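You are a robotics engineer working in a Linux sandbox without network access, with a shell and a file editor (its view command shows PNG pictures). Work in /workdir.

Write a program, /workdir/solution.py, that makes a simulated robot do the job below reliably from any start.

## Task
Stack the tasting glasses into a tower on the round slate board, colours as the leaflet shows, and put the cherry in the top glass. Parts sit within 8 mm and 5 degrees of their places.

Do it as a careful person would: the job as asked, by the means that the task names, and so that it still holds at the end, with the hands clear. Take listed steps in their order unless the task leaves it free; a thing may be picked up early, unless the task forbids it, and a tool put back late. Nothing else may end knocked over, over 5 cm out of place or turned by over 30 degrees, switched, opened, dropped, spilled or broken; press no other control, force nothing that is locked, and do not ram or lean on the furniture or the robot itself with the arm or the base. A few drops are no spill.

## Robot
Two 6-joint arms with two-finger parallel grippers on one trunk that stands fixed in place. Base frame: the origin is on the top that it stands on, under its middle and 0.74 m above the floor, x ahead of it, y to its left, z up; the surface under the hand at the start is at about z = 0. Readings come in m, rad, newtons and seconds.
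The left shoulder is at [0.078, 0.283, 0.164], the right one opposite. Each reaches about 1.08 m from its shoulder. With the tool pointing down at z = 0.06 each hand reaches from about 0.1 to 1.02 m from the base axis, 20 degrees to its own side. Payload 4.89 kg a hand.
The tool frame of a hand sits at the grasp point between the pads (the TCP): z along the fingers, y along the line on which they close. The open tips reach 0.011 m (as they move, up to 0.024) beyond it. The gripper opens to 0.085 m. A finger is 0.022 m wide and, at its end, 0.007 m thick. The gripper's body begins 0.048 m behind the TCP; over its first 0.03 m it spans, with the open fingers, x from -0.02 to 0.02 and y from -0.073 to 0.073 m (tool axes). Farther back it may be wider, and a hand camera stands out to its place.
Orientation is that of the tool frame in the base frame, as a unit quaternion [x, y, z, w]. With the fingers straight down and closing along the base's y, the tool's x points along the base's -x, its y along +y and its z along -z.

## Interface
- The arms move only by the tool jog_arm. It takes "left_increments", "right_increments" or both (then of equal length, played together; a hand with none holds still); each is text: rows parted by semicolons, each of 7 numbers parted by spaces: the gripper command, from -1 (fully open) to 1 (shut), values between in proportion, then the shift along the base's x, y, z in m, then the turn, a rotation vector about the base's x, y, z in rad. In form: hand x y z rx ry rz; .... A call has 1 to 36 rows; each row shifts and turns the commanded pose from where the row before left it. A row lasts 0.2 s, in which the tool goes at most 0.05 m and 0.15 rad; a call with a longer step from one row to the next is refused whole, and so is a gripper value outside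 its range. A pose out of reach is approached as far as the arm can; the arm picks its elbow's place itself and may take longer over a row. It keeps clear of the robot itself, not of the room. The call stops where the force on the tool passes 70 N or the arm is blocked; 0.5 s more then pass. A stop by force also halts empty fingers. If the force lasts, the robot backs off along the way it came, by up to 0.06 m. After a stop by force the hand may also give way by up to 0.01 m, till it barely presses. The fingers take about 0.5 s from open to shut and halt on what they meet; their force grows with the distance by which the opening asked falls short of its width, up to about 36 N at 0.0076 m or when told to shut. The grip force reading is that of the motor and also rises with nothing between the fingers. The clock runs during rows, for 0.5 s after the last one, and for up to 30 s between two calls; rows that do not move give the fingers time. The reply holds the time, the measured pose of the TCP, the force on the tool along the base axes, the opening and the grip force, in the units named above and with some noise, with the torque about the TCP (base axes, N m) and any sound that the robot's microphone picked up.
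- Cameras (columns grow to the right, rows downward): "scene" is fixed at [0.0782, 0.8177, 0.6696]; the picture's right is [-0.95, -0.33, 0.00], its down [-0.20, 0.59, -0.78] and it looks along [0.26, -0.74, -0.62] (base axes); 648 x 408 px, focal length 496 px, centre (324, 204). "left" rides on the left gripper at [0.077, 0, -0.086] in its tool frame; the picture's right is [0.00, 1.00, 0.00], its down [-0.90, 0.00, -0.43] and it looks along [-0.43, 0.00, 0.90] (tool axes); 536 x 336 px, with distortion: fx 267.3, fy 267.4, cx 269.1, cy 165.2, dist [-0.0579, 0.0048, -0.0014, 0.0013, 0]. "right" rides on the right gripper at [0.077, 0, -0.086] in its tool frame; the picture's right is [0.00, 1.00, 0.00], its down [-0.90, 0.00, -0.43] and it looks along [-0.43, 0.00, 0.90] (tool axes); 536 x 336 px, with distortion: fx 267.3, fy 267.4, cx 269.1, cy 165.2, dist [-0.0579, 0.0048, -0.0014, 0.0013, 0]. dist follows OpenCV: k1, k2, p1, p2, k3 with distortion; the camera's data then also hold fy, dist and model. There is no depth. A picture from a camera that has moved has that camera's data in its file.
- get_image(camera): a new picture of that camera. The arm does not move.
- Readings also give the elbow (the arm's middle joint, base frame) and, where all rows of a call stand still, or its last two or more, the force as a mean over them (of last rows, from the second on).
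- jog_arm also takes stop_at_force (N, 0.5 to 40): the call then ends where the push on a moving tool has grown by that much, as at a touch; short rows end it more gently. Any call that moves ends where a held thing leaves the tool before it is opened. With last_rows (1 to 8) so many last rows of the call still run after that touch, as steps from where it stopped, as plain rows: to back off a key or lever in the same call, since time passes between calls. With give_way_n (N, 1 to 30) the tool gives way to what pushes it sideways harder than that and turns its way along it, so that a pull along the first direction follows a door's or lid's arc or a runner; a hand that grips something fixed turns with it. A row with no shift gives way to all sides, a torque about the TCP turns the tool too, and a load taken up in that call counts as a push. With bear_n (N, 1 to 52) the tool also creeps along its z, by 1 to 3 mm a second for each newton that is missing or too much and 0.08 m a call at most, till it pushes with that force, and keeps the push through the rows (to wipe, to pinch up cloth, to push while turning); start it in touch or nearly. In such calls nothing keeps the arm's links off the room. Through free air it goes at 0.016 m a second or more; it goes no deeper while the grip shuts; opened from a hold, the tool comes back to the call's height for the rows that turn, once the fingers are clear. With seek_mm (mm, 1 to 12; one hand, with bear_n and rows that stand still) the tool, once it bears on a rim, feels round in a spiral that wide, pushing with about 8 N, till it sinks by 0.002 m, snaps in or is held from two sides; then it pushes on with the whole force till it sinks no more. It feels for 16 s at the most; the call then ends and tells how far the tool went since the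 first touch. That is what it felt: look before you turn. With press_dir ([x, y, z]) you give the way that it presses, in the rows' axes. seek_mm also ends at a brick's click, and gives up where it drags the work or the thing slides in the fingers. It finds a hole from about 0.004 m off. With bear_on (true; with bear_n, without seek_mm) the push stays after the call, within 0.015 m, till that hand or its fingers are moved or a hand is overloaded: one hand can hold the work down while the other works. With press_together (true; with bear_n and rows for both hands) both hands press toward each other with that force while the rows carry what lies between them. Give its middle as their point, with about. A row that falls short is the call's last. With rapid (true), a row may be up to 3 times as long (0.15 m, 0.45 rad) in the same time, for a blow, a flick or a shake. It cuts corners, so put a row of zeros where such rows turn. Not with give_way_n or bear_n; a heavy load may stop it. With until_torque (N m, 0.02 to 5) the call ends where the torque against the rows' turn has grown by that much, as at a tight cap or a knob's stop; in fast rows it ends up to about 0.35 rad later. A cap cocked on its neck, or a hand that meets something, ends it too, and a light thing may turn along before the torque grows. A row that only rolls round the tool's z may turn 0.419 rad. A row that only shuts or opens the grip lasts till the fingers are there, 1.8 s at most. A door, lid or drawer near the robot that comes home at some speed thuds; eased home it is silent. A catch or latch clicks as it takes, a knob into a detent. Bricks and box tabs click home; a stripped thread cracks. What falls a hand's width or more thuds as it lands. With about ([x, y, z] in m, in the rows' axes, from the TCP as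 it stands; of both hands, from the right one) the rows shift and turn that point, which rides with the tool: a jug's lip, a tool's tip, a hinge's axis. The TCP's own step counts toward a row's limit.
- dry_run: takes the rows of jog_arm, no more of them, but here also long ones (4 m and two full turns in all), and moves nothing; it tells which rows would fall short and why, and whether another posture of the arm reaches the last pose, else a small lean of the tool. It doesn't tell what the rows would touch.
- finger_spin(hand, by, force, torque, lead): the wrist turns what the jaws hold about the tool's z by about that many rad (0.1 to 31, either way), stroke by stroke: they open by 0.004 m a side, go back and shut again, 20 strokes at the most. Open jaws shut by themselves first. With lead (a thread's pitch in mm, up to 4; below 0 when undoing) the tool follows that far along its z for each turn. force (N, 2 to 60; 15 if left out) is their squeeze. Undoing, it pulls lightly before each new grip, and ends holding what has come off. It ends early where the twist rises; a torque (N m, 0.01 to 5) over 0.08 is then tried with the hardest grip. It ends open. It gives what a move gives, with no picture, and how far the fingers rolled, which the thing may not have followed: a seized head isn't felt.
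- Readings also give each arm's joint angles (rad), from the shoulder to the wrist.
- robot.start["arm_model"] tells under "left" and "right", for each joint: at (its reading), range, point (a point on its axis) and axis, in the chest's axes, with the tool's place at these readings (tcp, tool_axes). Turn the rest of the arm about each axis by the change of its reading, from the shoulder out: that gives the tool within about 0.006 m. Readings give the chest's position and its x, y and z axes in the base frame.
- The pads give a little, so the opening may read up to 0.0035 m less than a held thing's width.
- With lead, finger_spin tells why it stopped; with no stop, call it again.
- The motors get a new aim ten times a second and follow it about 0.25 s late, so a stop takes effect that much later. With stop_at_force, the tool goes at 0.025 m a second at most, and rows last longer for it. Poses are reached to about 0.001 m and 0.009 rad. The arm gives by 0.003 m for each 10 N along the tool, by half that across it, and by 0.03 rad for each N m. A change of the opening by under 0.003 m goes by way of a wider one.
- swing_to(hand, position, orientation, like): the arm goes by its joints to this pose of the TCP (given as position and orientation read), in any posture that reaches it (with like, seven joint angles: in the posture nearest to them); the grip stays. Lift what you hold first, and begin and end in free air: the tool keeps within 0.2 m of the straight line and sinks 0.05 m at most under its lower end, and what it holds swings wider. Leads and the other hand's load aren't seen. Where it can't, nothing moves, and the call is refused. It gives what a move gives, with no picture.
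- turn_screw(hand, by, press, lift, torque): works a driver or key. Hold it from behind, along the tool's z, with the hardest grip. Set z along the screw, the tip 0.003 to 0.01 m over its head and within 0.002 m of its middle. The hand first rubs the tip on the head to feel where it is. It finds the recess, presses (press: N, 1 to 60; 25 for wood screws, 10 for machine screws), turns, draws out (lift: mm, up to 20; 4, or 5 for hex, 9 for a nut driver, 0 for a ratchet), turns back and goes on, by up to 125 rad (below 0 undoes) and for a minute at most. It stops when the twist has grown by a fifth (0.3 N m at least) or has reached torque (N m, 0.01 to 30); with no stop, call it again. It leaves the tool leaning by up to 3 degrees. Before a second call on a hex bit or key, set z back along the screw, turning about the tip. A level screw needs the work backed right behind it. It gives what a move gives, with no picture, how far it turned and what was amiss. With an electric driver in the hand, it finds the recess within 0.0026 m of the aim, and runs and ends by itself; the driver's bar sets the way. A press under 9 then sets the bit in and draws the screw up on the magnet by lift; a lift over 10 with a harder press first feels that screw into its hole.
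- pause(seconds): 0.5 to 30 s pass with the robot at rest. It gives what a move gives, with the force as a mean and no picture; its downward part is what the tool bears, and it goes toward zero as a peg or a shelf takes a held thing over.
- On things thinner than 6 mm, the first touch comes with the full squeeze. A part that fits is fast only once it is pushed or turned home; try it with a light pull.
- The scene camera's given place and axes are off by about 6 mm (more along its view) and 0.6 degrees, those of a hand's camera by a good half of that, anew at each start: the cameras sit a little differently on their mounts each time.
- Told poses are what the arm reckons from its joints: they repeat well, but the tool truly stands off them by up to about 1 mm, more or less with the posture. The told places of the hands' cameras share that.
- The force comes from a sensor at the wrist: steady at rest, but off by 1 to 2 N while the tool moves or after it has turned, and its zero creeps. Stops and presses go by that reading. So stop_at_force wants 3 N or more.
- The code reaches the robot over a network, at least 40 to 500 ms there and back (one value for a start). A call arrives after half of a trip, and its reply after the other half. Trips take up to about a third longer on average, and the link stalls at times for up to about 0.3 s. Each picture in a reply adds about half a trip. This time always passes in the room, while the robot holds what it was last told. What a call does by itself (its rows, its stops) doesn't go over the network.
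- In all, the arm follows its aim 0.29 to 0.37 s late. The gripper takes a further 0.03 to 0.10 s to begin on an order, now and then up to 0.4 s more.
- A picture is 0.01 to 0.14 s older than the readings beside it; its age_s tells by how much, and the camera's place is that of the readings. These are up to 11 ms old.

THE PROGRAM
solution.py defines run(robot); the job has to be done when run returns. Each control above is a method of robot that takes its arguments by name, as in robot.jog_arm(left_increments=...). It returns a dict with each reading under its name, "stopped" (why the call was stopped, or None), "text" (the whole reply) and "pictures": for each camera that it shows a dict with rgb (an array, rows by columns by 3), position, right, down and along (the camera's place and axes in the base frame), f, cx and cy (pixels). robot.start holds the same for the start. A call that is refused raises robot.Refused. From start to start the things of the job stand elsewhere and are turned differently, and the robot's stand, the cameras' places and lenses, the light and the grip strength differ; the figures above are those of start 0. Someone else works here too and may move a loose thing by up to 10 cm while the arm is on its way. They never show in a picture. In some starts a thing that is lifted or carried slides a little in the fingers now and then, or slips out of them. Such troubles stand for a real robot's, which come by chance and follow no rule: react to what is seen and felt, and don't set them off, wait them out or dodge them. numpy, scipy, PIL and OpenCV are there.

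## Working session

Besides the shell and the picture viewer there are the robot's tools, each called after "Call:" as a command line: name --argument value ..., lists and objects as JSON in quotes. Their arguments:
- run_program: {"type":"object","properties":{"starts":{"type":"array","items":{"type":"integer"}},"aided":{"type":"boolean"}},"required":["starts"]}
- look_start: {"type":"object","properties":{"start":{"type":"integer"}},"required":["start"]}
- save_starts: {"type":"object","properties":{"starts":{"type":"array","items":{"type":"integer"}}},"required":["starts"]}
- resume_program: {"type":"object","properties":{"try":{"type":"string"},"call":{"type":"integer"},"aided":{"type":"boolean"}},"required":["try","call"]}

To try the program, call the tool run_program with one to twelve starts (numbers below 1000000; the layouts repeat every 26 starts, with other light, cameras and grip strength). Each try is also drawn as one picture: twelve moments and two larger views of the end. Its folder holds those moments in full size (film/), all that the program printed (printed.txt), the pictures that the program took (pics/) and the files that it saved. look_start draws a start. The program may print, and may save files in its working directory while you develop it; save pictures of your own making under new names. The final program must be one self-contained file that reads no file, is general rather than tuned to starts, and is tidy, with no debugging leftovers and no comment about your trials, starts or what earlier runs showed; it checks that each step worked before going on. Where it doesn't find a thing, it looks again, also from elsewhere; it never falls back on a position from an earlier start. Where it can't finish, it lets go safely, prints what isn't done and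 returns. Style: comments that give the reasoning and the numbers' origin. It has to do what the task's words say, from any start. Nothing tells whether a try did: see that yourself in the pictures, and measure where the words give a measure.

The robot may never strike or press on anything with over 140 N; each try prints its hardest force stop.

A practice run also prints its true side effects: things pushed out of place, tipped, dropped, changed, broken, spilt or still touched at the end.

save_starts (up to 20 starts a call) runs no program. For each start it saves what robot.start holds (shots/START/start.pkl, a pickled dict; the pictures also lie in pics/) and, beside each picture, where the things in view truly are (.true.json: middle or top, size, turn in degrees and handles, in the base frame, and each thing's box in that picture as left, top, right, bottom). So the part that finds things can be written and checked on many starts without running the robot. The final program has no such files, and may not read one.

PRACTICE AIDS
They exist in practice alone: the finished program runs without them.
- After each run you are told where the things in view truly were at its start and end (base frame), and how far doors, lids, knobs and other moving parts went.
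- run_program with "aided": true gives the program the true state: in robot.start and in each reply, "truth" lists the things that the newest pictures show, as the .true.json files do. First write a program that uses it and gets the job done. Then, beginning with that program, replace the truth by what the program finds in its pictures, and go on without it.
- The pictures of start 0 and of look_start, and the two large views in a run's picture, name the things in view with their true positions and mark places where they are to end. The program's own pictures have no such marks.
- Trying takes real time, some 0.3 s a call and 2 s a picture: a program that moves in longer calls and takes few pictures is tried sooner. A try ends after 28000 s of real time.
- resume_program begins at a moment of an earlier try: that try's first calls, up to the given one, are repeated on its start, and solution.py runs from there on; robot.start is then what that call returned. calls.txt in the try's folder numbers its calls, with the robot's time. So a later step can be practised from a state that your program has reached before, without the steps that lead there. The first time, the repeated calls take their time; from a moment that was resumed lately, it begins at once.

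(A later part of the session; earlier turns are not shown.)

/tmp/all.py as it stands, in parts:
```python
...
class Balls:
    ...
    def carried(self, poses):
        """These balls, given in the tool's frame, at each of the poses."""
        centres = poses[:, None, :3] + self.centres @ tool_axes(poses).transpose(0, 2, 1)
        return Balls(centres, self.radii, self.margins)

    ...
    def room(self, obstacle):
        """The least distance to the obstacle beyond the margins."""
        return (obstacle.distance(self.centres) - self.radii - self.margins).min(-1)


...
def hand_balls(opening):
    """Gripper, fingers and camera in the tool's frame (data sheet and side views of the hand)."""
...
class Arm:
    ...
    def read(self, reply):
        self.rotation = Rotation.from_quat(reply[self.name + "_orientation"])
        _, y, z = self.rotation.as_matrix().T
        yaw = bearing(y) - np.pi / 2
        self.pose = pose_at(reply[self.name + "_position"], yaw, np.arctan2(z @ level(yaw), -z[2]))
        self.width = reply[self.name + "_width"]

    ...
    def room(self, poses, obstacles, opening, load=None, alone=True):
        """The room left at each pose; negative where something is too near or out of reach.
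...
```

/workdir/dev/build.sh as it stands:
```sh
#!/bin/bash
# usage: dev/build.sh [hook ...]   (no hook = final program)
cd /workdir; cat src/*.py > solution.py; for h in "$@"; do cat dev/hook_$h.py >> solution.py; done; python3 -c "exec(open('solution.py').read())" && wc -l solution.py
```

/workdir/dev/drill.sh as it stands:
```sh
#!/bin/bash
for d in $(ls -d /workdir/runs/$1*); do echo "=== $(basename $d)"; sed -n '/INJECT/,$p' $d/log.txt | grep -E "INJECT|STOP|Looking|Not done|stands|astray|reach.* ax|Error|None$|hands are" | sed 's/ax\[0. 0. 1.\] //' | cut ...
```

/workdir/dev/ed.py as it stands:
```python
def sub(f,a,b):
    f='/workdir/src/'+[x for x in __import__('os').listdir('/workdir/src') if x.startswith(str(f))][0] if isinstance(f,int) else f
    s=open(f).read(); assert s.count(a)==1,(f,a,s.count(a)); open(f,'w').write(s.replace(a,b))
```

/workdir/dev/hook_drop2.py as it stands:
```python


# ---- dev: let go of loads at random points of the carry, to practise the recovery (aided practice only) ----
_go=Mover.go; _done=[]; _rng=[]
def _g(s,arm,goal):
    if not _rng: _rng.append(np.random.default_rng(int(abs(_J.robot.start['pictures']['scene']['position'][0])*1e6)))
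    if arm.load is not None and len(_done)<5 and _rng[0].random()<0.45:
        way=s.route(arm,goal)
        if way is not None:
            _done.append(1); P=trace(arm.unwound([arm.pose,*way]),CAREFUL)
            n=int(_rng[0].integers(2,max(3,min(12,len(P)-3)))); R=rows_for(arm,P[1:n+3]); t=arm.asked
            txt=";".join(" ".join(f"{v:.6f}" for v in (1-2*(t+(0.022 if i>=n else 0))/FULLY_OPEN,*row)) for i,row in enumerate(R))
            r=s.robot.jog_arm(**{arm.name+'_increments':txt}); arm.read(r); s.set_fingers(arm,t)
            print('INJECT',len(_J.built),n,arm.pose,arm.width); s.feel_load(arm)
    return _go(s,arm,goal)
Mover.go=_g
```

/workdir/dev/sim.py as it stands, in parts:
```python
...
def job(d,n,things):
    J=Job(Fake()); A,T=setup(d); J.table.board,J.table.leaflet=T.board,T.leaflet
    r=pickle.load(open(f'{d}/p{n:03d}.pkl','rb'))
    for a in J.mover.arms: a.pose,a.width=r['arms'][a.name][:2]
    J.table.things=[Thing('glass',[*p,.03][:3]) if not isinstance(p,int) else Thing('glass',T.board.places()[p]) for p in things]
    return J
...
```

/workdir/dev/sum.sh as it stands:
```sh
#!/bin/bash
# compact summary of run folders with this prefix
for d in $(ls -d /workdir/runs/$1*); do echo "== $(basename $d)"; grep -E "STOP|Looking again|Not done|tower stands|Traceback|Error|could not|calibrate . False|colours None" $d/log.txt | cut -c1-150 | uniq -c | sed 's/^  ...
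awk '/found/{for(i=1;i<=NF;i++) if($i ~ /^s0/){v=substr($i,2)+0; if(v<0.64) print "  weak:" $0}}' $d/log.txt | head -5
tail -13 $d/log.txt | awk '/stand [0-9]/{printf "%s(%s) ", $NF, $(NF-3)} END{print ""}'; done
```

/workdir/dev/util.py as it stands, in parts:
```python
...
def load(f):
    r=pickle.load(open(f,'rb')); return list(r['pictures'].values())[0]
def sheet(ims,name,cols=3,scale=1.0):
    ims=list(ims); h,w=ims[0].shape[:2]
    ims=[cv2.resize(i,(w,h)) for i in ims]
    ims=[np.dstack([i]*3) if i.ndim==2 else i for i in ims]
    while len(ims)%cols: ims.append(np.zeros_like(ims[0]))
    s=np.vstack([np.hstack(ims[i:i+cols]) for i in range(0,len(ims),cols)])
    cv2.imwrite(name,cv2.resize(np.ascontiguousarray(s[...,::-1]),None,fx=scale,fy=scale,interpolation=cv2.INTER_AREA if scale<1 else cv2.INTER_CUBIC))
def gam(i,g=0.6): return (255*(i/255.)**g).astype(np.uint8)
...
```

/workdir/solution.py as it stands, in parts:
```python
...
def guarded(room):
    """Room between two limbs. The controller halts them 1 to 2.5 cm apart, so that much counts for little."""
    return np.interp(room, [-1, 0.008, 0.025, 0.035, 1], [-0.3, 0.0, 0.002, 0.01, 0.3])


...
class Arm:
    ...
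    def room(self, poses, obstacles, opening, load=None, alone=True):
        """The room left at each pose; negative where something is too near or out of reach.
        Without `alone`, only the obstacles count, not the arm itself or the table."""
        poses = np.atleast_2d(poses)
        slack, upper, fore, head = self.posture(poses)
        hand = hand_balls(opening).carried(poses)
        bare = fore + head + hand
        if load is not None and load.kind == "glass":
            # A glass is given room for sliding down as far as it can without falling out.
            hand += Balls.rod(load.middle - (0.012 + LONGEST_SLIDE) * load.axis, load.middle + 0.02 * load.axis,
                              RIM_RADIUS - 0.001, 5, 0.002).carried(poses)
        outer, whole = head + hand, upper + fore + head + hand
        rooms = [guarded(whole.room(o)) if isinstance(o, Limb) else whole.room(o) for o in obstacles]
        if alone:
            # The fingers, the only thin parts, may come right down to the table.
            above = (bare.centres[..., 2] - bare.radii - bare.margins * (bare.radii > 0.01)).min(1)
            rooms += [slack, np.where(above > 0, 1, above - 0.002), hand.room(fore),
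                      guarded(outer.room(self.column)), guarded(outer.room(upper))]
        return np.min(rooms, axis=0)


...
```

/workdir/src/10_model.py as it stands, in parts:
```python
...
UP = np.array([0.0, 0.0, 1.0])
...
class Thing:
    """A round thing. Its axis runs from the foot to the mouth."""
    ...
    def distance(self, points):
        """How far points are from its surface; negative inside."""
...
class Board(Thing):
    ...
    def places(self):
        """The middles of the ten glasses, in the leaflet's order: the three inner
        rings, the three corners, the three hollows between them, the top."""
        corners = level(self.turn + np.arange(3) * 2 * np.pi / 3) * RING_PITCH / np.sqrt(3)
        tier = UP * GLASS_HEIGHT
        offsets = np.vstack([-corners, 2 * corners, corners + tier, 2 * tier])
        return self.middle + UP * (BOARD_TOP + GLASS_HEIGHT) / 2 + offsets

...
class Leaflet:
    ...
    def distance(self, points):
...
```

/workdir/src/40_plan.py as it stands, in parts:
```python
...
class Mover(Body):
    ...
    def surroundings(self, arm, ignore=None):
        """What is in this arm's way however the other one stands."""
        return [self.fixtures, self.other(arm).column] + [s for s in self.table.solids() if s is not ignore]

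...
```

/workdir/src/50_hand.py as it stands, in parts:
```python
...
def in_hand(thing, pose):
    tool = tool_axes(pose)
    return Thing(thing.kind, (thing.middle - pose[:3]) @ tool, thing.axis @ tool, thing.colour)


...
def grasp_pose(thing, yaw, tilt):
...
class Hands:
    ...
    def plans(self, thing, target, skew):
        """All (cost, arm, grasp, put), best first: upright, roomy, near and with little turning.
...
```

Call:
resume_program --try "030_start312" --call 211

```text
start 312: the program ran to its end; ended at 885 s after 257 calls; force stops 0; side effects: none; picture: runs/035_start312/film.png
truly, at the start (base frame, m): round slate board middle [0.318, 0.092, 0.005], turned -93.0 degrees; blue tasting glass middle [0.422, 0.454, 0.03], turned 90.0 degrees; blue tasting glass middle [0.156, -0.095, 0.03], turned -86.0 degrees; blue tasting glass middle [0.254, 0.319, 0.03], turned -73.0 degrees; clear tasting glass middle [0.13, 0.009, 0.03], turned 33.0 degrees; clear tasting glass middle [0.345, 0.271, 0.03], turned -95.0 degrees; clear tasting glass middle [0.15, -0.264, 0.03], turned -5.0 degrees; green tasting glass middle [0.269, -0.161, 0.03], turned 24.0 degrees; green tasting glass middle [0.27, 0.396, 0.03], turned -1.0 degrees; green tasting glass middle [0.409, -0.109, 0.03], turned 16.0 degrees; red tasting glass middle [0.202, 0.407, 0.03], turned 0.0 degrees; leaflet middle [0.59, 0.09, 0.133], turned -89.0 degrees; cherry dish middle [0.35, -0.28, 0.006], turned -90.0 degrees
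truly, at the end (base frame, m): round slate board middle [0.318, 0.092, 0.005], turned -93.0 degrees; blue tasting glass middle [0.339, 0.121, 0.039], turned 90.0 degrees; blue tasting glass middle [0.334, 0.06, 0.039], turned -71.0 degrees; blue tasting glass middle [0.282, 0.094, 0.039], turned -73.0 degrees; clear tasting glass middle [0.277, 0.031, 0.039], turned 26.0 degrees; clear tasting glass middle [0.287, 0.156, 0.039], turned -95.0 degrees; clear tasting glass middle [0.39, 0.088, 0.039], turned -5.0 degrees; green tasting glass middle [0.299, 0.065, 0.099], turned 27.0 degrees; green tasting glass middle [0.302, 0.123, 0.099], turned -1.0 degrees; green tasting glass middle [0.353, 0.09, 0.099], turned 16.0 degrees; red tasting glass middle [0.32, 0.091, 0.159], turned -1.0 degrees
```

```bash
cd /workdir && grep -v "  stand " runs/035_start312/log.txt | cut -c1-200 | head -40; dev/sum.sh 035
```

```text
  fit 14 board/None [0.318  0.0911 0.0045] ax[0. 0. 1.] s0.90 n4.0 0.5
survey 14 (1, None, 0.0) call 58 t 482.2
  found 58 dish/clear [ 0.3494 -0.2799  0.0065] ax[0. 0. 1.] s0.77 n5.4
  found 58 glass/clear [0.0773 0.045  0.0234] ax[-0.84  0.54  0.08] s0.65 n4.7
  found 58 glass/red [0.2014 0.4072 0.03  ] ax[0. 0. 1.] s0.85 n5.5
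  found 58 glass/green [ 0.2695 -0.1623  0.03  ] ax[0. 0. 1.] s0.89 n5.7
  found 58 glass/green [0.2702 0.3953 0.03  ] ax[0. 0. 1.] s0.89 n6.3
  found 58 glass/green [ 0.4091 -0.1098  0.03  ] ax[0. 0. 1.] s0.86 n5.9
  found 58 cherry/red [ 0.2535 -0.368   0.01  ] ax[0. 0. 1.] s0.92 n6.0
reach 64 498.5 glass/clear [0.0773 0.045  0.0234] ax[-0.84  0.54  0.08] s0.65 n4.7 ('right', array([ 1.  , -0.75]), array([ 0.128,  0.062,  0.032,  0.262, -0.75 ]))
  refit 65 0.0
  refit 67 1.1
  fingers 0.04 0.0608 [ 0.082   0.0523  0.0333  1.0021 -0.7519]
  load 74 glass/clear [-0.0006  0.      0.013 ] ax[ 0.06  1.   -0.06] s0.00 n0.0 0.34 0.0602
touchtext stopped in row 35 (right hand): the force on the tool changed by as much as was asked; the commanded pose now lies on the row's line, as far along as the tool got
  fingers 0.07569588181984488 0.0765 [ 0.1281  0.0625  0.0343  0.2638 -0.7504]
survey 3 (2, array([0.1283, 0.0624, 0.1302]), 0.15) call 90 t 550.5
  found 90 glass/clear [0.1155 0.0614 0.0234] ax[-0.26  0.96  0.08] s0.74 n3.0
reach 96 564.6 glass/clear [0.1155 0.0614 0.0234] ax[-0.26  0.96  0.08] s0.74 n3.0 ('right', array([-1.31,  0.3 ]), array([ 0.123,  0.058,  0.037, -0.524, -1.188]))
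  refit 97 0.8
  refit 99 1.7
  fingers 0.04 0.0483 [ 0.114   0.0673  0.0276 -1.3113  0.2963]
  load 105 glass/clear [-0.005   0.      0.0057] ax[ 0.93 -0.   -0.37] s0.00 n0.0 0.54 0.0486
  fingers 0.064 0.0646 [ 0.1225  0.0578  0.0376 -0.5239 -1.1914]
survey 2 (3, array([0.122 , 0.0583, 0.1295]), 0.15) call 120 t 622.4
  found 120 glass/clear [0.1181 0.0586 0.03  ] ax[0. 0. 1.] s0.75 n2.0
reach 124 629.8 glass/clear [0.1181 0.0586 0.03  ] ax[0. 0. 1.] s0.75 n2.0 ('left', array([-2.09,  0.  ]), array([ 0.279,  0.032,  0.056, -2.094,  0.   ]))
  refit 125 0.3
  refit 127 0.4
  fingers 0.04 0.0506 [ 0.1184  0.059   0.0479 -2.0944  0.001 ]
  load 133 glass/clear [ 0.0001 -0.      0.0179] ax[-0.  0. -1.] s0.00 n0.0 0.71 0.0506
  fit 133 board/None [0.3185 0.0929 0.0045] ax[0. 0. 1.] s0.72 n0.5 1.3
  fingers 0.064 0.0643 [ 0.2779  0.0316  0.0569 -2.0944  0.001 ]
reach 143 665.0 glass/green [0.2702 0.3953 0.03  ] ax[0. 0. 1.] s0.89 n6.3 ('left', array([-0.52, -0.25]), array([ 0.299,  0.125,  0.116, -0.524, -0.25 ]))
  refit 144 0.8
  refit 146 0.6
  fingers 0.04 0.0512 [ 0.2667  0.3972  0.0481 -0.5223 -0.2535]
  load 152 glass/green [-0.0085  0.      0.0196] ax[ 0.25 -0.   -0.97] s0.00 n0.0 0.69 0.0512
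  fit 152 board/None [0.3185 0.0916 0.0045] ax[0. 0. 1.] s0.79 n0.6 0.5
  fingers 0.064 0.0646 [ 0.2985  0.1249  0.117  -0.5224 -0.2516]
== 035_start312
1 The tower stands, with the cherry in the top glass.
2.0(s0.87) 1.3(s0.85) 2.8(s0.82) 0.6(s0.79) 1.3(s0.84) 3.1(s0.82) 2.1(s0.81) 0.3(s0.77) 1.9(s0.76) 1.0(s0.83) 
```

```bash
cd /workdir; sed -e "s/if arm.load is not None and len(_done)<5 and _rng\[0\].random()<0.45:/if arm.load is not None and arm.load.kind=='cherry' and len(_done)<2:/" -e "s/min(12,len(P)-3)/len(P)-5/" dev/hook_drop2.py > dev/hook_drop3.py; dev/build.sh log drop3
```

```text
2050 solution.py
```

Call:
run_program --starts '[1,2,4,12,17,22]' --aided true

```text
start 1: the program ran to its end; ended at 750 s after 437 calls; force stops 0; side effects: none; picture: runs/036_start1/film.png
truly, at the start (base frame, m): round slate board middle [0.34, 0.108, 0.005], turned -91.0 degrees; blue tasting glass middle [0.246, 0.438, 0.03], turned -3.0 degrees; blue tasting glass middle [0.136, -0.182, 0.03], turned 38.0 degrees; blue tasting glass middle [0.217, 0.324, 0.03], turned -147.0 degrees; clear tasting glass middle [0.088, 0.161, 0.03], turned 157.0 degrees; clear tasting glass middle [0.436, 0.277, 0.03], turned -72.0 degrees; clear tasting glass middle [0.429, -0.136, 0.03], turned -128.0 degrees; green tasting glass middle [0.114, 0.026, 0.03], turned 103.0 degrees; green tasting glass middle [0.547, 0.499, 0.03], turned 85.0 degrees; red tasting glass middle [0.313, 0.294, 0.03], turned 12.0 degrees; leaflet middle [0.589, 0.015, 0.133], turned -89.0 degrees; cherry dish middle [0.35, -0.28, 0.006], turned -90.0 degrees
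truly, at the end (base frame, m): round slate board middle [0.34, 0.108, 0.005], turned -91.0 degrees; blue tasting glass middle [0.359, 0.138, 0.039], turned 12.0 degrees; blue tasting glass middle [0.359, 0.078, 0.039], turned 41.0 degrees; blue tasting glass middle [0.304, 0.108, 0.039], turned -147.0 degrees; clear tasting glass middle [0.305, 0.17, 0.039], turned 158.0 degrees; clear tasting glass middle [0.412, 0.109, 0.039], turned -122.0 degrees; clear tasting glass middle [0.302, 0.046, 0.039], turned -128.0 degrees; green tasting glass middle [0.323, 0.139, 0.099], turned 149.0 degrees; green tasting glass middle [0.375, 0.106, 0.099], turned 36.0 degrees; green tasting glass middle [0.32, 0.076, 0.099], turned 87.0 degrees; red tasting glass middle [0.338, 0.107, 0.159], turned 16.0 degrees; cocktail cherry middle [0.346, 0.109, 0.148], turned -149.0 degrees

start 2: the program ran to its end; ended at 714 s after 408 calls; force stops 0; side effects: none; picture: runs/036_start2/film.png
truly, at the start (base frame, m): round slate board middle [0.275, 0.027, 0.005], turned -82.0 degrees; blue tasting glass middle [0.148, 0.238, 0.03], turned -71.0 degrees; blue tasting glass middle [0.351, 0.297, 0.03], turned -17.0 degrees; clear tasting glass middle [0.326, -0.191, 0.03], turned -88.0 degrees; clear tasting glass middle [0.268, 0.237, 0.03], turned 7.0 degrees; clear tasting glass middle [0.226, -0.314, 0.03], turned 38.0 degrees; green tasting glass middle [0.437, -0.162, 0.03], turned 41.0 degrees; green tasting glass middle [0.461, 0.379, 0.03], turned 69.0 degrees; green tasting glass middle [0.436, -0.25, 0.03], turned -21.0 degrees; red tasting glass middle [0.225, 0.395, 0.03], turned -171.0 degrees; cocktail cherry middle [0.179, -0.156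, 0.01], turned -121.0 degrees; leaflet middle [0.594, -0.077, 0.133], turned -90.0 degrees; cherry dish middle [0.35, -0.38, 0.006], turned -90.0 degrees
truly, at the end (base frame, m): round slate board middle [0.275, 0.027, 0.005], turned -82.0 degrees; blue tasting glass middle [0.238, 0.021, 0.039], turned -71.0 degrees; blue tasting glass middle [0.297, -0.002, 0.039], turned -144.0 degrees; clear tasting glass middle [0.346, 0.037, 0.039], turned -88.0 degrees; clear tasting glass middle [0.231, 0.082, 0.039], turned 7.0 degrees; clear tasting glass middle [0.248, -0.039, 0.039], turned 83.0 degrees; green tasting glass middle [0.31, 0.032, 0.099], turned 44.0 degrees; green tasting glass middle [0.253, 0.055, 0.099], turned 69.0 degrees; green tasting glass middle [0.261, -0.007, 0.099], turned -26.0 degrees; red tasting glass middle [0.273, 0.027, 0.159], turned 160.0 degrees; cocktail cherry middle [0.272, 0.026, 0.149], turned -81.0 degrees; cherry dish middle [0.35, -0.38, 0.006], turned -90.0 degrees

start 4: the program ran to its end; ended at 741 s after 394 calls; force stops 0; side effects: none; picture: runs/036_start4/film.png
truly, at the start (base frame, m): round slate board middle [0.31, 0.11, 0.005], turned -90.0 degrees; blue tasting glass middle [0.301, 0.333, 0.03], turned -40.0 degrees; blue tasting glass middle [0.281, -0.093, 0.03], turned 157.0 degrees; blue tasting glass middle [0.402, 0.295, 0.03], turned 90.0 degrees; clear tasting glass middle [0.426, -0.395, 0.03], turned 131.0 degrees; clear tasting glass middle [0.338, 0.572, 0.03], turned -97.0 degrees; clear tasting glass middle [0.389, -0.158, 0.03], turned -134.0 degrees; green tasting glass middle [0.115, -0.235, 0.03], turned 39.0 degrees; green tasting glass middle [0.263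, 0.449, 0.03], turned 20.0 degrees; green tasting glass middle [0.479, -0.218, 0.03], turned -165.0 degrees; red tasting glass middle [0.129, 0.088, 0.03], turned -59.0 degrees; cocktail cherry middle [0.257, -0.223, 0.01], turned -25.0 degrees; leaflet middle [0.585, 0.089, 0.133], turned -87.0 degrees; cherry dish middle [0.35, -0.28, 0.006], turned -90.0 degrees
truly, at the end (base frame, m): round slate board middle [0.31, 0.11, 0.005], turned -90.0 degrees; blue tasting glass middle [0.275, 0.11, 0.039], turned -36.0 degrees; blue tasting glass middle [0.329, 0.079, 0.039], turned 156.0 degrees; blue tasting glass middle [0.328, 0.141, 0.039], turned 90.0 degrees; clear tasting glass middle [0.275, 0.049, 0.039], turned 131.0 degrees; clear tasting glass middle [0.274, 0.173, 0.039], turned -96.0 degrees; clear tasting glass middle [0.383, 0.11, 0.039], turned -134.0 degrees; green tasting glass middle [0.293, 0.08, 0.099], turned 59.0 degrees; green tasting glass middle [0.292, 0.142, 0.099], turned -41.0 degrees; green tasting glass middle [0.346, 0.111, 0.099], turned -168.0 degrees; red tasting glass middle [0.311, 0.111, 0.159], turned -59.0 degrees; cocktail cherry middle [0.309, 0.103, 0.148], turned -94.0 degrees

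start 12: the program ran to its end; ended at 819 s after 422 calls; force stops 0; side effects: none; picture: runs/036_start12/film.png
truly, at the start (base frame, m): round slate board middle [0.248, 0.103, 0.005], turned -1.0 degrees; blue tasting glass middle [0.418, 0.292, 0.03], turned -130.0 degrees; blue tasting glass middle [0.208, -0.111, 0.03], turned 22.0 degrees; blue tasting glass middle [0.435, 0.463, 0.03], turned 22.0 degrees; clear tasting glass middle [0.525, -0.101, 0.03], turned 25.0 degrees; clear tasting glass middle [0.218, 0.332, 0.03], turned 66.0 degrees; clear tasting glass middle [0.375, -0.124, 0.03], turned 126.0 degrees; green tasting glass middle [0.154, -0.264, 0.03], turned -145.0 degrees; green tasting glass middle [0.418, 0.19, 0.03], turned -107.0 degrees; green tasting glass middle [0.354, -0.391, 0.03], turned 104.0 degrees; red tasting glass middle [0.36, 0.621, 0.03], turned 60.0 degrees; cocktail cherry middle [0.528, -0.228, 0.01], turned -26.0 degrees; leaflet middle [0.589, 0.183, 0.133], turned -96.0 degrees; cherry dish middle [0.35, -0.28, 0.006], turned -90.0 degrees
truly, at the end (base frame, m): round slate board middle [0.248, 0.103, 0.005], turned -1.0 degrees; blue tasting glass middle [0.28, 0.12, 0.039], turned -145.0 degrees; blue tasting glass middle [0.248, 0.07, 0.039], turned 22.0 degrees; blue tasting glass middle [0.219, 0.121, 0.039], turned 20.0 degrees; clear tasting glass middle [0.311, 0.066, 0.039], turned -35.0 degrees; clear tasting glass middle [0.25, 0.174, 0.039], turned 51.0 degrees; clear tasting glass middle [0.186, 0.068, 0.039], turned 126.0 degrees; green tasting glass middle [0.218, 0.086, 0.099], turned -145.0 degrees; green tasting glass middle [0.248, 0.138, 0.099], turned -103.0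 degrees; green tasting glass middle [0.279, 0.084, 0.099], turned 102.0 degrees; red tasting glass middle [0.248, 0.102, 0.159], turned 57.0 degrees; cocktail cherry middle [0.247, 0.101, 0.149], turned -38.0 degrees; leaflet middle [0.589, 0.183, 0.133], turned -96.0 degrees

start 17: the program ran to its end; ended at 743 s after 391 calls; force stops 0; side effects: none; picture: runs/036_start17/film.png
truly, at the start (base frame, m): round slate board middle [0.299, 0.109, 0.005], turned -98.0 degrees; blue tasting glass middle [0.337, 0.294, 0.03], turned 91.0 degrees; blue tasting glass middle [0.24, 0.316, 0.03], turned 140.0 degrees; clear tasting glass middle [0.418, 0.359, 0.03], turned -11.0 degrees; clear tasting glass middle [0.104, 0.004, 0.03], turned 131.0 degrees; green tasting glass middle [0.142, -0.225, 0.03], turned 120.0 degrees; green tasting glass middle [0.324, 0.395, 0.03], turned 91.0 degrees; green tasting glass middle [0.347, -0.08, 0.03], turned -20.0 degrees; red tasting glass middle [0.417, 0.52, 0.03], turned -165.0 degrees; leaflet middle [0.587, 0.136, 0.133], turned -88.0 degrees; cherry dish middle [0.35, -0.28, 0.006], turned -90.0 degrees
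truly, at the end (base frame, m): round slate board middle [0.299, 0.109, 0.005], turned -98.0 degrees; blue tasting glass middle [0.323, 0.139, 0.039], turned 91.0 degrees; blue tasting glass middle [0.313, 0.077, 0.039], turned 154.0 degrees; blue tasting glass middle [0.264, 0.115, 0.039], turned 125.0 degrees; clear tasting glass middle [0.369, 0.1, 0.039], turned -7.0 degrees; clear tasting glass middle [0.274, 0.175, 0.039], turned -11.0 degrees; clear tasting glass middle [0.255, 0.053, 0.039], turned 26.0 degrees; green tasting glass middle [0.278, 0.082, 0.099], turned 150.0 degrees; green tasting glass middle [0.286, 0.141, 0.099], turned 90.0 degrees; green tasting glass middle [0.334, 0.105, 0.099], turned -20.0 degrees; red tasting glass middle [0.3, 0.111, 0.159], turned -165.0 degrees; cocktail cherry middle [0.301, 0.105, 0.148], turned -133.0 degrees

start 22: the program ran to its end; ended at 809 s after 465 calls; force stops 0; side effects: none; picture: runs/036_start22/film.png
truly, at the start (base frame, m): round slate board middle [0.31, 0.11, 0.005], turned -90.0 degrees; blue tasting glass middle [0.125, 0.014, 0.03], turned 59.0 degrees; blue tasting glass middle [0.271, -0.141, 0.03], turned 28.0 degrees; blue tasting glass middle [0.39, 0.341, 0.03], turned 69.0 degrees; clear tasting glass middle [0.546, -0.166, 0.03], turned -142.0 degrees; clear tasting glass middle [0.206, 0.309, 0.03], turned 55.0 degrees; clear tasting glass middle [0.144, -0.313, 0.03], turned -42.0 degrees; green tasting glass middle [0.238, -0.049, 0.03], turned 81.0 degrees; green tasting glass middle [0.195, 0.41, 0.03], turned 5.0 degrees; green tasting glass middle [0.183, -0.156, 0.03], turned -168.0 degrees; red tasting glass middle [0.464, 0.431,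 0.03], turned -178.0 degrees; cocktail cherry middle [0.385, -0.142, 0.01], turned -114.0 degrees; leaflet middle [0.609, 0.198, 0.133], turned -91.0 degrees; cherry dish middle [0.35, -0.28, 0.006], turned -90.0 degrees
truly, at the end (base frame, m): round slate board middle [0.31, 0.11, 0.005], turned -90.0 degrees; blue tasting glass middle [0.274, 0.11, 0.039], turned 59.0 degrees; blue tasting glass middle [0.329, 0.078, 0.039], turned 14.0 degrees; blue tasting glass middle [0.328, 0.142, 0.039], turned 69.0 degrees; clear tasting glass middle [0.382, 0.11, 0.039], turned -142.0 degrees; clear tasting glass middle [0.274, 0.171, 0.039], turned 85.0 degrees; clear tasting glass middle [0.275, 0.048, 0.039], turned -41.0 degrees; green tasting glass middle [0.292, 0.079, 0.099], turned 81.0 degrees; green tasting glass middle [0.293, 0.141, 0.099], turned -41.0 degrees; green tasting glass middle [0.347, 0.112, 0.099], turned -169.0 degrees; red tasting glass middle [0.31, 0.11, 0.159], turned -180.0 degrees; cocktail cherry middle [0.311, 0.109, 0.149], turned -115.0 degrees
```

```bash
cd /workdir && dev/drill.sh 036 10
```

```text
=== 036_start1
INJECT 10 9 [ 0.2131 -0.0277  0.1666 -1.312   0.2277] 0.0163
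Looking again: the cherry is not in the right hand
reach 349 617.5 cherry/red [ 0.197 -0.036  0.01 ] s0.94 n3.0 ('right', array([-0.79,  0.  ]), array([ 0.339,  0.107,  0.215, -0.78
  STOP 357 jog_arm 630.3  ['heard: thud']
INJECT 10 2 [ 0.1986  0.043   0.1299 -0.7859 -0.0003] 0.0156
Looking again: the cherry is not in the right hand
reach 388 675.1 cherry/red [0.23  0.228 0.01 ] s0.94 n3.0 ('left', array([-0.26, -0.25]), array([ 0.339,  0.107,  0.215, -0.262,  
reach 407 703.2 glass/red [0.339  0.1071 0.159 ] s0.88 n3.0 ('left', array([-0.26,  0.  ]), array([ 0.337,  0.107,  0.176, -0.262,
The tower stands, with the cherry in the top glass.
=== 036_start12
INJECT 10 8 [ 0.305  -0.0687  0.1299 -0.5157  0.0024] 0.016
Looking again: the cherry is not in the right hand
reach 350 689.8 cherry/red [ 0.2565 -0.1659  0.01  ] s0.92 n2.0 ('right', array([-0.52,  0.  ]), array([ 0.248,  0.101,  0.215, -0
  STOP 358 jog_arm 705.0  ['heard: thud']
INJECT 10 5 [ 0.2522 -0.0321  0.1402 -0.5264  0.0025] 0.0156
Looking again: the cherry is not in the right hand
reach 391 762.1 cherry/red [ 0.3557 -0.1304  0.01  ] s0.93 n4.0 ('right', array([-0.52,  0.  ]), array([ 0.248,  0.101,  0.215, -0
The tower stands, with the cherry in the top glass.
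=== 036_start17
INJECT 10 7 [ 0.2724 -0.1037  0.1296 -1.8311  0.2561] 0.0163
Looking again: the cherry is not in the right hand
reach 321 626.3 cherry/red [ 0.2435 -0.1345  0.01  ] s0.94 n3.0 ('right', array([2.09, 0.  ]), array([0.301, 0.11 , 0.215, 2.094, 
INJECT 10 6 [ 0.3016 -0.0197  0.1662 -4.1888  0.0017] 0.0156
Looking again: the cherry is not in the right hand
reach 360 686.7 cherry/red [0.3599 0.0522 0.019 ] s0.95 n4.0 ('left', array([1.83, 0.5 ]), array([0.301, 0.11 , 0.215, 1.833, 0.  
The tower stands, with the cherry in the top glass.
=== 036_start2
INJECT 10 4 [ 0.1509 -0.0116  0.1293 -0.5302  0.0025] 0.0155
Looking again: the cherry is not in the right hand
reach 342 604.9 cherry/red [ 0.0855 -0.1185  0.01  ] s0.93 n3.0 ('right', array([-0.26, -0.25]), array([ 0.273,  0.027,  0.215, -0
  STOP 350 jog_arm 619.6  ['heard: thud']
INJECT 10 7 [ 0.152  -0.0636  0.245  -0.2619 -0.162 ] 0.016
Looking again: the cherry is not in the right hand
reach 377 660.2 cherry/red [ 0.156  -0.0995  0.01  ] s0.94 n3.0 ('right', array([3.14, 0.  ]), array([0.272, 0.027, 0.215, 3.142, 
The tower stands, with the cherry in the top glass.
=== 036_start22
INJECT 10 7 [ 0.3482 -0.0143  0.1923 -0.5239  0.0019] 0.0161
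Looking again: the cherry is not in the right hand
reach 330 594.2 cherry/red [0.372  0.0555 0.019 ] s0.94 n4.0 ('left', array([2.09, 0.25]), array([0.31 , 0.112, 0.215, 2.094, 0.  
  STOP 338 jog_arm 608.2  ['heard: thud']
INJECT 10 8 [ 0.3947  0.0276  0.2544 -4.1896  0.1797] 0.0157
Looking again: the cherry is not in the left hand
reach 369 657.6 cherry/red [0.372 0.039 0.019] s0.93 n3.0 ('left', array([1.83, 0.  ]), array([0.311, 0.111, 0.215, 1.833, 0.   ])
Looking again: the left arm was stopped: stopped in row 23 (left hand): the force on the tool changed by as much as was asked; the
reach 400 707.4 cherry/red [0.372 0.039 0.019] s0.93 n3.0 ('right', array([1.83, 0.  ]), array([0.311, 0.111, 0.215, 1.833, 0.   ]
Looking again: the right arm was stopped: stopped in row 23 (right hand): the force on the tool changed by as much as was asked; t
... 12
The tower stands, with the cherry in the top glass.
=== 036_start4
INJECT 10 9 [ 0.2882 -0.0584  0.2185 -0.5205 -0.1198] 0.016
Looking again: the cherry is not in the right hand
reach 324 625.1 cherry/red [ 0.308 -0.044  0.01 ] s0.93 n3.0 ('right', array([1.31, 0.  ]), array([0.31 , 0.111, 0.215, 1.309, 0. 
  STOP 332 jog_arm 640.2  ['heard: thud']
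INJECT 10 8 [0.309  0.0477 0.2556 1.3126 0.0012] 0.0164
Looking again: the cherry is not in the right hand
reach 363 684.4 cherry/red [0.2825 0.0165 0.019 ] s0.90 n1.7 ('left', array([1.83, 0.25]), array([0.311, 0.111, 0.215, 1.833, 0.  
The tower stands, with the cherry in the top glass.
```

```bash
cd /workdir && sed -n '/^reach 369/,$p' runs/036_start22/log.txt | grep -v "  stand " | cut -c1-180 | head -30; python3 - <<'E'
exec(open('dev/util.py').read())
import glob
fs=[f for f in sorted(glob.glob('runs/036_start22/p*.pkl')) if 369<int(f[-7:-4])]
sel=[]
for f in fs:
    r=pickle.load(open(f,'rb')); (n,p),=r['pictures'].items()
    if r['arms'][n][0][2]<.14: print(f,n,r['arms'][n][0].round(3)); sel.append(gam(p['rgb']))
sheet(sel,'dev/o.png',2,1)
E
```

```text
reach 369 657.6 cherry/red [0.372 0.039 0.019] ax[0. 0. 1.] s0.93 n3.0 ('left', array([1.83, 0.  ]), array([0.311, 0.111, 0.215, 1.833, 0.   ]))
  fit 370 cherry/None [0.3723 0.0385 0.019 ] ax[0. 0. 1.] s0.86 n1.0 0.6
  refit 370 0.6
Looking again: the left arm was stopped: stopped in row 23 (left hand): the force on the tool changed by as much as was asked; the commanded pose now lies on the row's line, as far
  fit 385 board/None [0.3105 0.1102 0.0045] ax[0. 0. 1.] s0.93 n3.6 0.3
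survey 3 (6, array([0.372, 0.039, 0.019]), 0.2) call 396 t 701.7
  found 396 cherry/red [0.372 0.039 0.019] ax[0. 0. 1.] s0.93 n3.0
reach 400 707.4 cherry/red [0.372 0.039 0.019] ax[0. 0. 1.] s0.93 n3.0 ('right', array([1.83, 0.  ]), array([0.311, 0.111, 0.215, 1.833, 0.   ]))
  fit 401 cherry/None [0.372 0.039 0.019] ax[0. 0. 1.] s0.85 n1.0 0.0
  refit 401 0.0
Looking again: the right arm was stopped: stopped in row 23 (right hand): the force on the tool changed by as much as was asked; the commanded pose now lies on the row's line, as f
  fit 416 board/None [0.3102 0.1107 0.0045] ax[0. 0. 1.] s0.92 n4.0 0.4
survey 4 (8, array([0.372, 0.039, 0.019]), 0.2) call 430 t 755.8
  found 430 cherry/red [0.372 0.039 0.019] ax[0. 0. 1.] s0.95 n4.0
reach 434 761.6 cherry/red [0.372 0.039 0.019] ax[0. 0. 1.] s0.95 n4.0 ('left', array([-0.52, -0.5 ]), array([ 0.31 ,  0.111,  0.215, -0.524,  0.   ]))
  fit 435 cherry/None [0.3723 0.039  0.019 ] ax[0. 0. 1.] s0.86 n1.0 0.3
  refit 435 0.3
  fit 437 cherry/None [0.3723 0.039  0.019 ] ax[0. 0. 1.] s0.85 n1.0 0.0
  refit 437 0.0
  fingers 0.016 0.0227 [ 0.3806  0.0335  0.0382 -0.526  -0.498 ]
  fingers 0.036 0.0364 [ 0.3103  0.1103  0.2159 -0.5283  0.001 ]
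  fit 449 cherry/None [0.3125 0.1107 0.148 ] ax[0. 0. 1.] s0.78 n1.0 2.2
  fit 461 board/None [0.3107 0.1107 0.0045] ax[0. 0. 1.] s0.93 n3.6 0.4
The tower stands, with the cherry in the top glass.
cpu 60.785878016
runs/036_start22/p370.pkl left [ 3.710e-01  3.900e-02  1.300e-01 -4.456e+00  2.000e-03]
runs/036_start22/p401.pkl right [ 3.730e-01  3.900e-02  1.300e-01 -4.451e+00  2.000e-03]
runs/036_start22/p435.pkl left [ 0.39   0.03   0.131 -0.526 -0.498]
runs/036_start22/p437.pkl left [ 0.38   0.034  0.038 -0.526 -0.498]
```

View /workdir/dev/o.png

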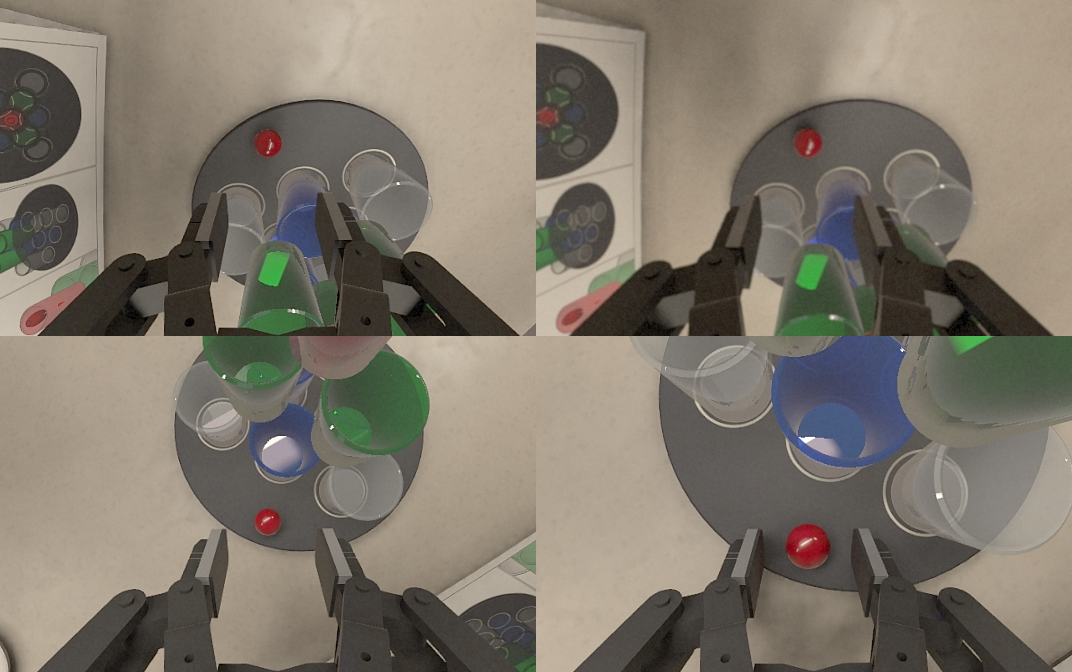

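```bash
cd /workdir && cat > /tmp/t.py <<'E'
exec(open('dev/sim.py').read())
J=job('runs/036_start22',370,list(range(10)))
c=Thing('cherry',[.372,.039,.019]); J.table.things.append(c)
G=grasp_pose(c,1.83,0); H=hand_balls(.045).carried(G[None]); L=hand_balls(.045)
for t in J.table.things[:10]:
    d=t.distance(H.centres[0])-H.radii; print(t.middle.round(3),round(d.min()*1000,1),L.centres[d.argmin()].round(3), in_hand(t,G).middle.round(3))
tg=Thing('cherry',J.table.board.places()[9]+UP*.04)
for p in J.hands.plans(c,tg,0)[:8]: print(round(p[0],2),p[1].name,p[2].round(3),p[1].room(p[2],J.mover.surroundings(p[1],c),.045))
E
python3 /tmp/t.py
```

```text
[0.275 0.11  0.039] 53.0 [ 0.     0.048 -0.046] [-0.094  0.076 -0.004]
[0.329 0.08  0.039] 5.3 [ 0.     0.038 -0.026] [-0.05   0.032 -0.004]
[0.328 0.142 0.039] 58.8 [ 0.     0.    -0.085] [-0.11   0.016 -0.004]
[0.382 0.111 0.039] 22.2 [ 0.    -0.038 -0.026] [-0.067 -0.028 -0.004]
[0.274 0.172 0.039] 107.4 [ 0.     0.    -0.085] [-0.154  0.06  -0.004]
[0.275 0.048 0.039] 11.7 [ 0.     0.048 -0.046] [-0.034  0.091 -0.004]
[0.346 0.111 0.099] 9.9 [ 0.     0.    -0.085] [-0.076  0.006 -0.064]
[0.292 0.141 0.099] 63.4 [ 0.     0.    -0.085] [-0.119  0.051 -0.064]
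[0.293 0.079 0.099] 16.2 [ 0.     0.058 -0.066] [-0.059  0.066 -0.064]
[0.31  0.11  0.159] 28.4 [ 0.    0.   -0.14] [-0.085  0.041 -0.124]
0.32 left [0.372 0.039 0.035 1.833 0.   ] [0.0023]
0.33 left [0.372 0.039 0.035 2.094 0.   ] [0.0023]
0.37 left [0.373 0.034 0.037 1.833 0.25 ] [0.0033]
0.38 left [0.372 0.034 0.037 1.571 0.25 ] [0.0033]
0.38 left [0.374 0.035 0.037 2.094 0.25 ] [0.0033]
0.45 left [0.375 0.029 0.038 1.833 0.5  ] [0.0038]
0.45 right [0.372 0.039 0.035 1.833 0.   ] [0.0023]
0.46 left [0.372 0.029 0.038 1.571 0.5  ] [0.0038]
```

```bash
cd /workdir && python3 - <<'E'
exec(open('dev/ed.py').read())
sub(20,'''        rooms = [guarded(whole.room(o)) if isinstance(o, Limb) else whole.room(o) for o in obstacles]
''','''        rooms = []
        for obstacle in obstacles:
            room = whole.room(obstacle)
            if isinstance(obstacle, Board):     # like the table, it only has to be cleared
                room = np.where(room > 0, 1, room)
            rooms.append(guarded(room) if isinstance(obstacle, Limb) else room)
''')
E
python3 /tmp/t.py | tail -8; dev/build.sh; awk 'length>120' solution.py; diff dev/solution_030.py solution.py | grep '^[<>]' | cut -c1-140
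```

```text
-0.07 left [0.373 0.034 0.037 1.833 0.25 ] [0.0135]
-0.06 left [0.374 0.035 0.037 2.094 0.25 ] [0.0204]
0.04 left [0.375 0.029 0.038 1.833 0.5  ] [0.0178]
0.05 left [0.377 0.03  0.038 2.094 0.5  ] [0.0212]
0.06 right [0.373 0.034 0.037 1.833 0.25 ] [0.0135]
0.07 right [0.374 0.035 0.037 2.094 0.25 ] [0.0204]
0.11 left [0.372 0.029 0.038 1.571 0.5  ] [0.0108]
0.15 left [0.376 0.023 0.036 1.833 0.75 ] [0.0212]
1987 solution.py
> def lying_axis(angle):
>     """The axis of a glass that lies with its mouth toward this bearing."""
>     return level(angle) * np.cos(TAPER) + UP * np.sin(TAPER)
> 
> 
<         rooms = [guarded(whole.room(o)) if isinstance(o, Limb) else whole.room(o) for o in obstacles]
>         rooms = []
>         for obstacle in obstacles:
>             room = whole.room(obstacle)
>             if isinstance(obstacle, Board):     # like the table, it only has to be cleared
>                 room = np.where(room > 0, 1, room)
>             rooms.append(guarded(room) if isinstance(obstacle, Limb) else room)
<             return (np.c_[values[:, :2], self.table.ground(values) + LYING_HEIGHT],
<                     level(values[:, 2]) * np.cos(TAPER) + UP * np.sin(TAPER))
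>             return np.c_[values[:, :2], self.table.ground(values) + LYING_HEIGHT], lying_axis(values[:, 2])
> def span(load):
>     """How wide a thing in the hand is along the line on which the fingers close."""
>     return np.ptp(load.corners()[:, 1])
> 
> 
<         opening = arm.width if load is None else 2 * SHAPES[load.kind][1]
>         opening = arm.width if load is None else span(load)
> def askew(load):
>     """Whether the fingers take a lying glass by its ends or corners rather than across."""
>     return abs(load.axis[1]) > 0.3
> 
> 
> def openings(load):
>     """The OPENINGS for a thing as it sits in the hand; a glass that is taken askew is wider."""
>     extra = span(load) - 2 * RIM_RADIUS if askew(load) else 0.0
>     return np.minimum(np.add(OPENINGS[load.kind], [extra, 0, extra]), FULLY_OPEN)
> 
> 
>     if askew(in_hand(thing, pose_at(thing.middle, yaw, tilt))):
>         # The pads end 19 mm behind the TCP and have to meet the near side of the rim, not the open mouth.
>         return pose_at(thing.middle - 0.012 * fingers, yaw, tilt)
<             held = np.arctan2(-load.axis[2], -load.axis[0])     # the axis's elevation at tilt 0
<             wanted = [np.pi / 2] if target.axis[2] > 0.9 else [TAPER, np.pi - TAPER]
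<             poses = np.array([pose_at(target.middle, yaw, wrap(rise - held)) for yaw in YAWS for rise in wanted])
>             # Elevations of the glass's axis as seen along the line between the pads: at tilt 0, and lying.
>             held = np.arctan2(-load.axis[2], -load.axis[0])
>             lying = np.arcsin(min(np.sin(TAPER) / np.hypot(load.axis[0], load.axis[2]), 1))
>             wanted = [lying, np.pi - lying] if target.axis[2] < 0.9 else [] if askew(load) else [np.pi / 2]
>             poses = np.reshape([pose_at(target.middle, yaw, wrap(rise - held))
>                                 for yaw in YAWS for rise in wanted], (-1, 5))
<         room = self.shaft_room(arm, poses, OPENINGS[load.kind][2], ignore)
>         room = self.shaft_room(arm, poses, openings(load)[2], ignore)
<     def plans(self, thing, target):
<         """All (cost, arm, grasp, put), best first: upright, roomy, near and with little turning."""
>     def plans(self, thing, target, skew):
>         """All (cost, arm, grasp, put), best first: upright, roomy, near and with little turning.
>         `skew` is how far the hand is turned from taking a lying glass straight across."""
<         yaws = bearing(thing.axis) + np.array([0, np.pi]) if lying else YAWS
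>         yaws = bearing(thing.axis) + skew + np.array([0, np.pi]) if lying else YAWS
<             grasps, wide = arm.unwound([grasp_pose(thing, yaw, tilt) for yaw in yaws]), OPENINGS[thing.kind][0]
>             grasps = arm.unwound([grasp_pose(thing, yaw, tilt) for yaw in yaws])
>             wide = openings(in_hand(thing, grasps[0]))[0]
<         for target in targets:
>         # A glass that has rolled against something may only be had by its ends or, at worst, its corners.
>         skews = np.radians([0, 90, 25, -25, 70, -70]) if abs(thing.axis[2]) < 0.9 else [0]
>         for skew, target in itertools.product(skews, targets):
<             for _, arm, grasp, put in self.plans(thing, target):
>             for _, arm, grasp, put in self.plans(thing, target, skew):
<         mover, over = self.mover, above(backed(grasp))
>         mover, over, load = self.mover, above(backed(grasp)), in_hand(thing, grasp)
<         arm.asked = OPENINGS[thing.kind][0]
>         arm.asked = openings(load)[0]
<         onward = itertools.islice(mover.free_ways(arm, over, above(put), in_hand(thing, grasp)), 3)
>         onward = itertools.islice(mover.free_ways(arm, over, above(put), load), 3)
<         mover, (wide, tight, _) = self.mover, OPENINGS[thing.kind]
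>         mover, (wide, tight, _) = self.mover, openings(in_hand(thing, grasp))
>         widest = span(in_hand(thing, arm.pose)) + 0.004
>         if abs(thing.axis[2]) < 0.9:    # the fingers turn it square to their pads
>             thing.axis = lying_axis(yaw + np.round((bearing(thing.axis) - yaw) / (np.pi / 2)) * np.pi / 2)
<         if arm.width > 2 * SHAPES[thing.kind][1] + 0.004:
>         if arm.width > widest:
<         arm.load = None
<         mover.set_fingers(arm, OPENINGS[placed.kind][2], 2)
>         opening, arm.load = openings(arm.load)[2], None
>         mover.set_fingers(arm, opening, 2)
<         for target in self.free_spots(arm.load, arm.pose):
>         axes = [UP, level(0.0)] if arm.load.kind == "glass" else [UP]
>         for target in [spot for axis in axes for spot in self.free_spots(arm.load, arm.pose, axis)]:
```

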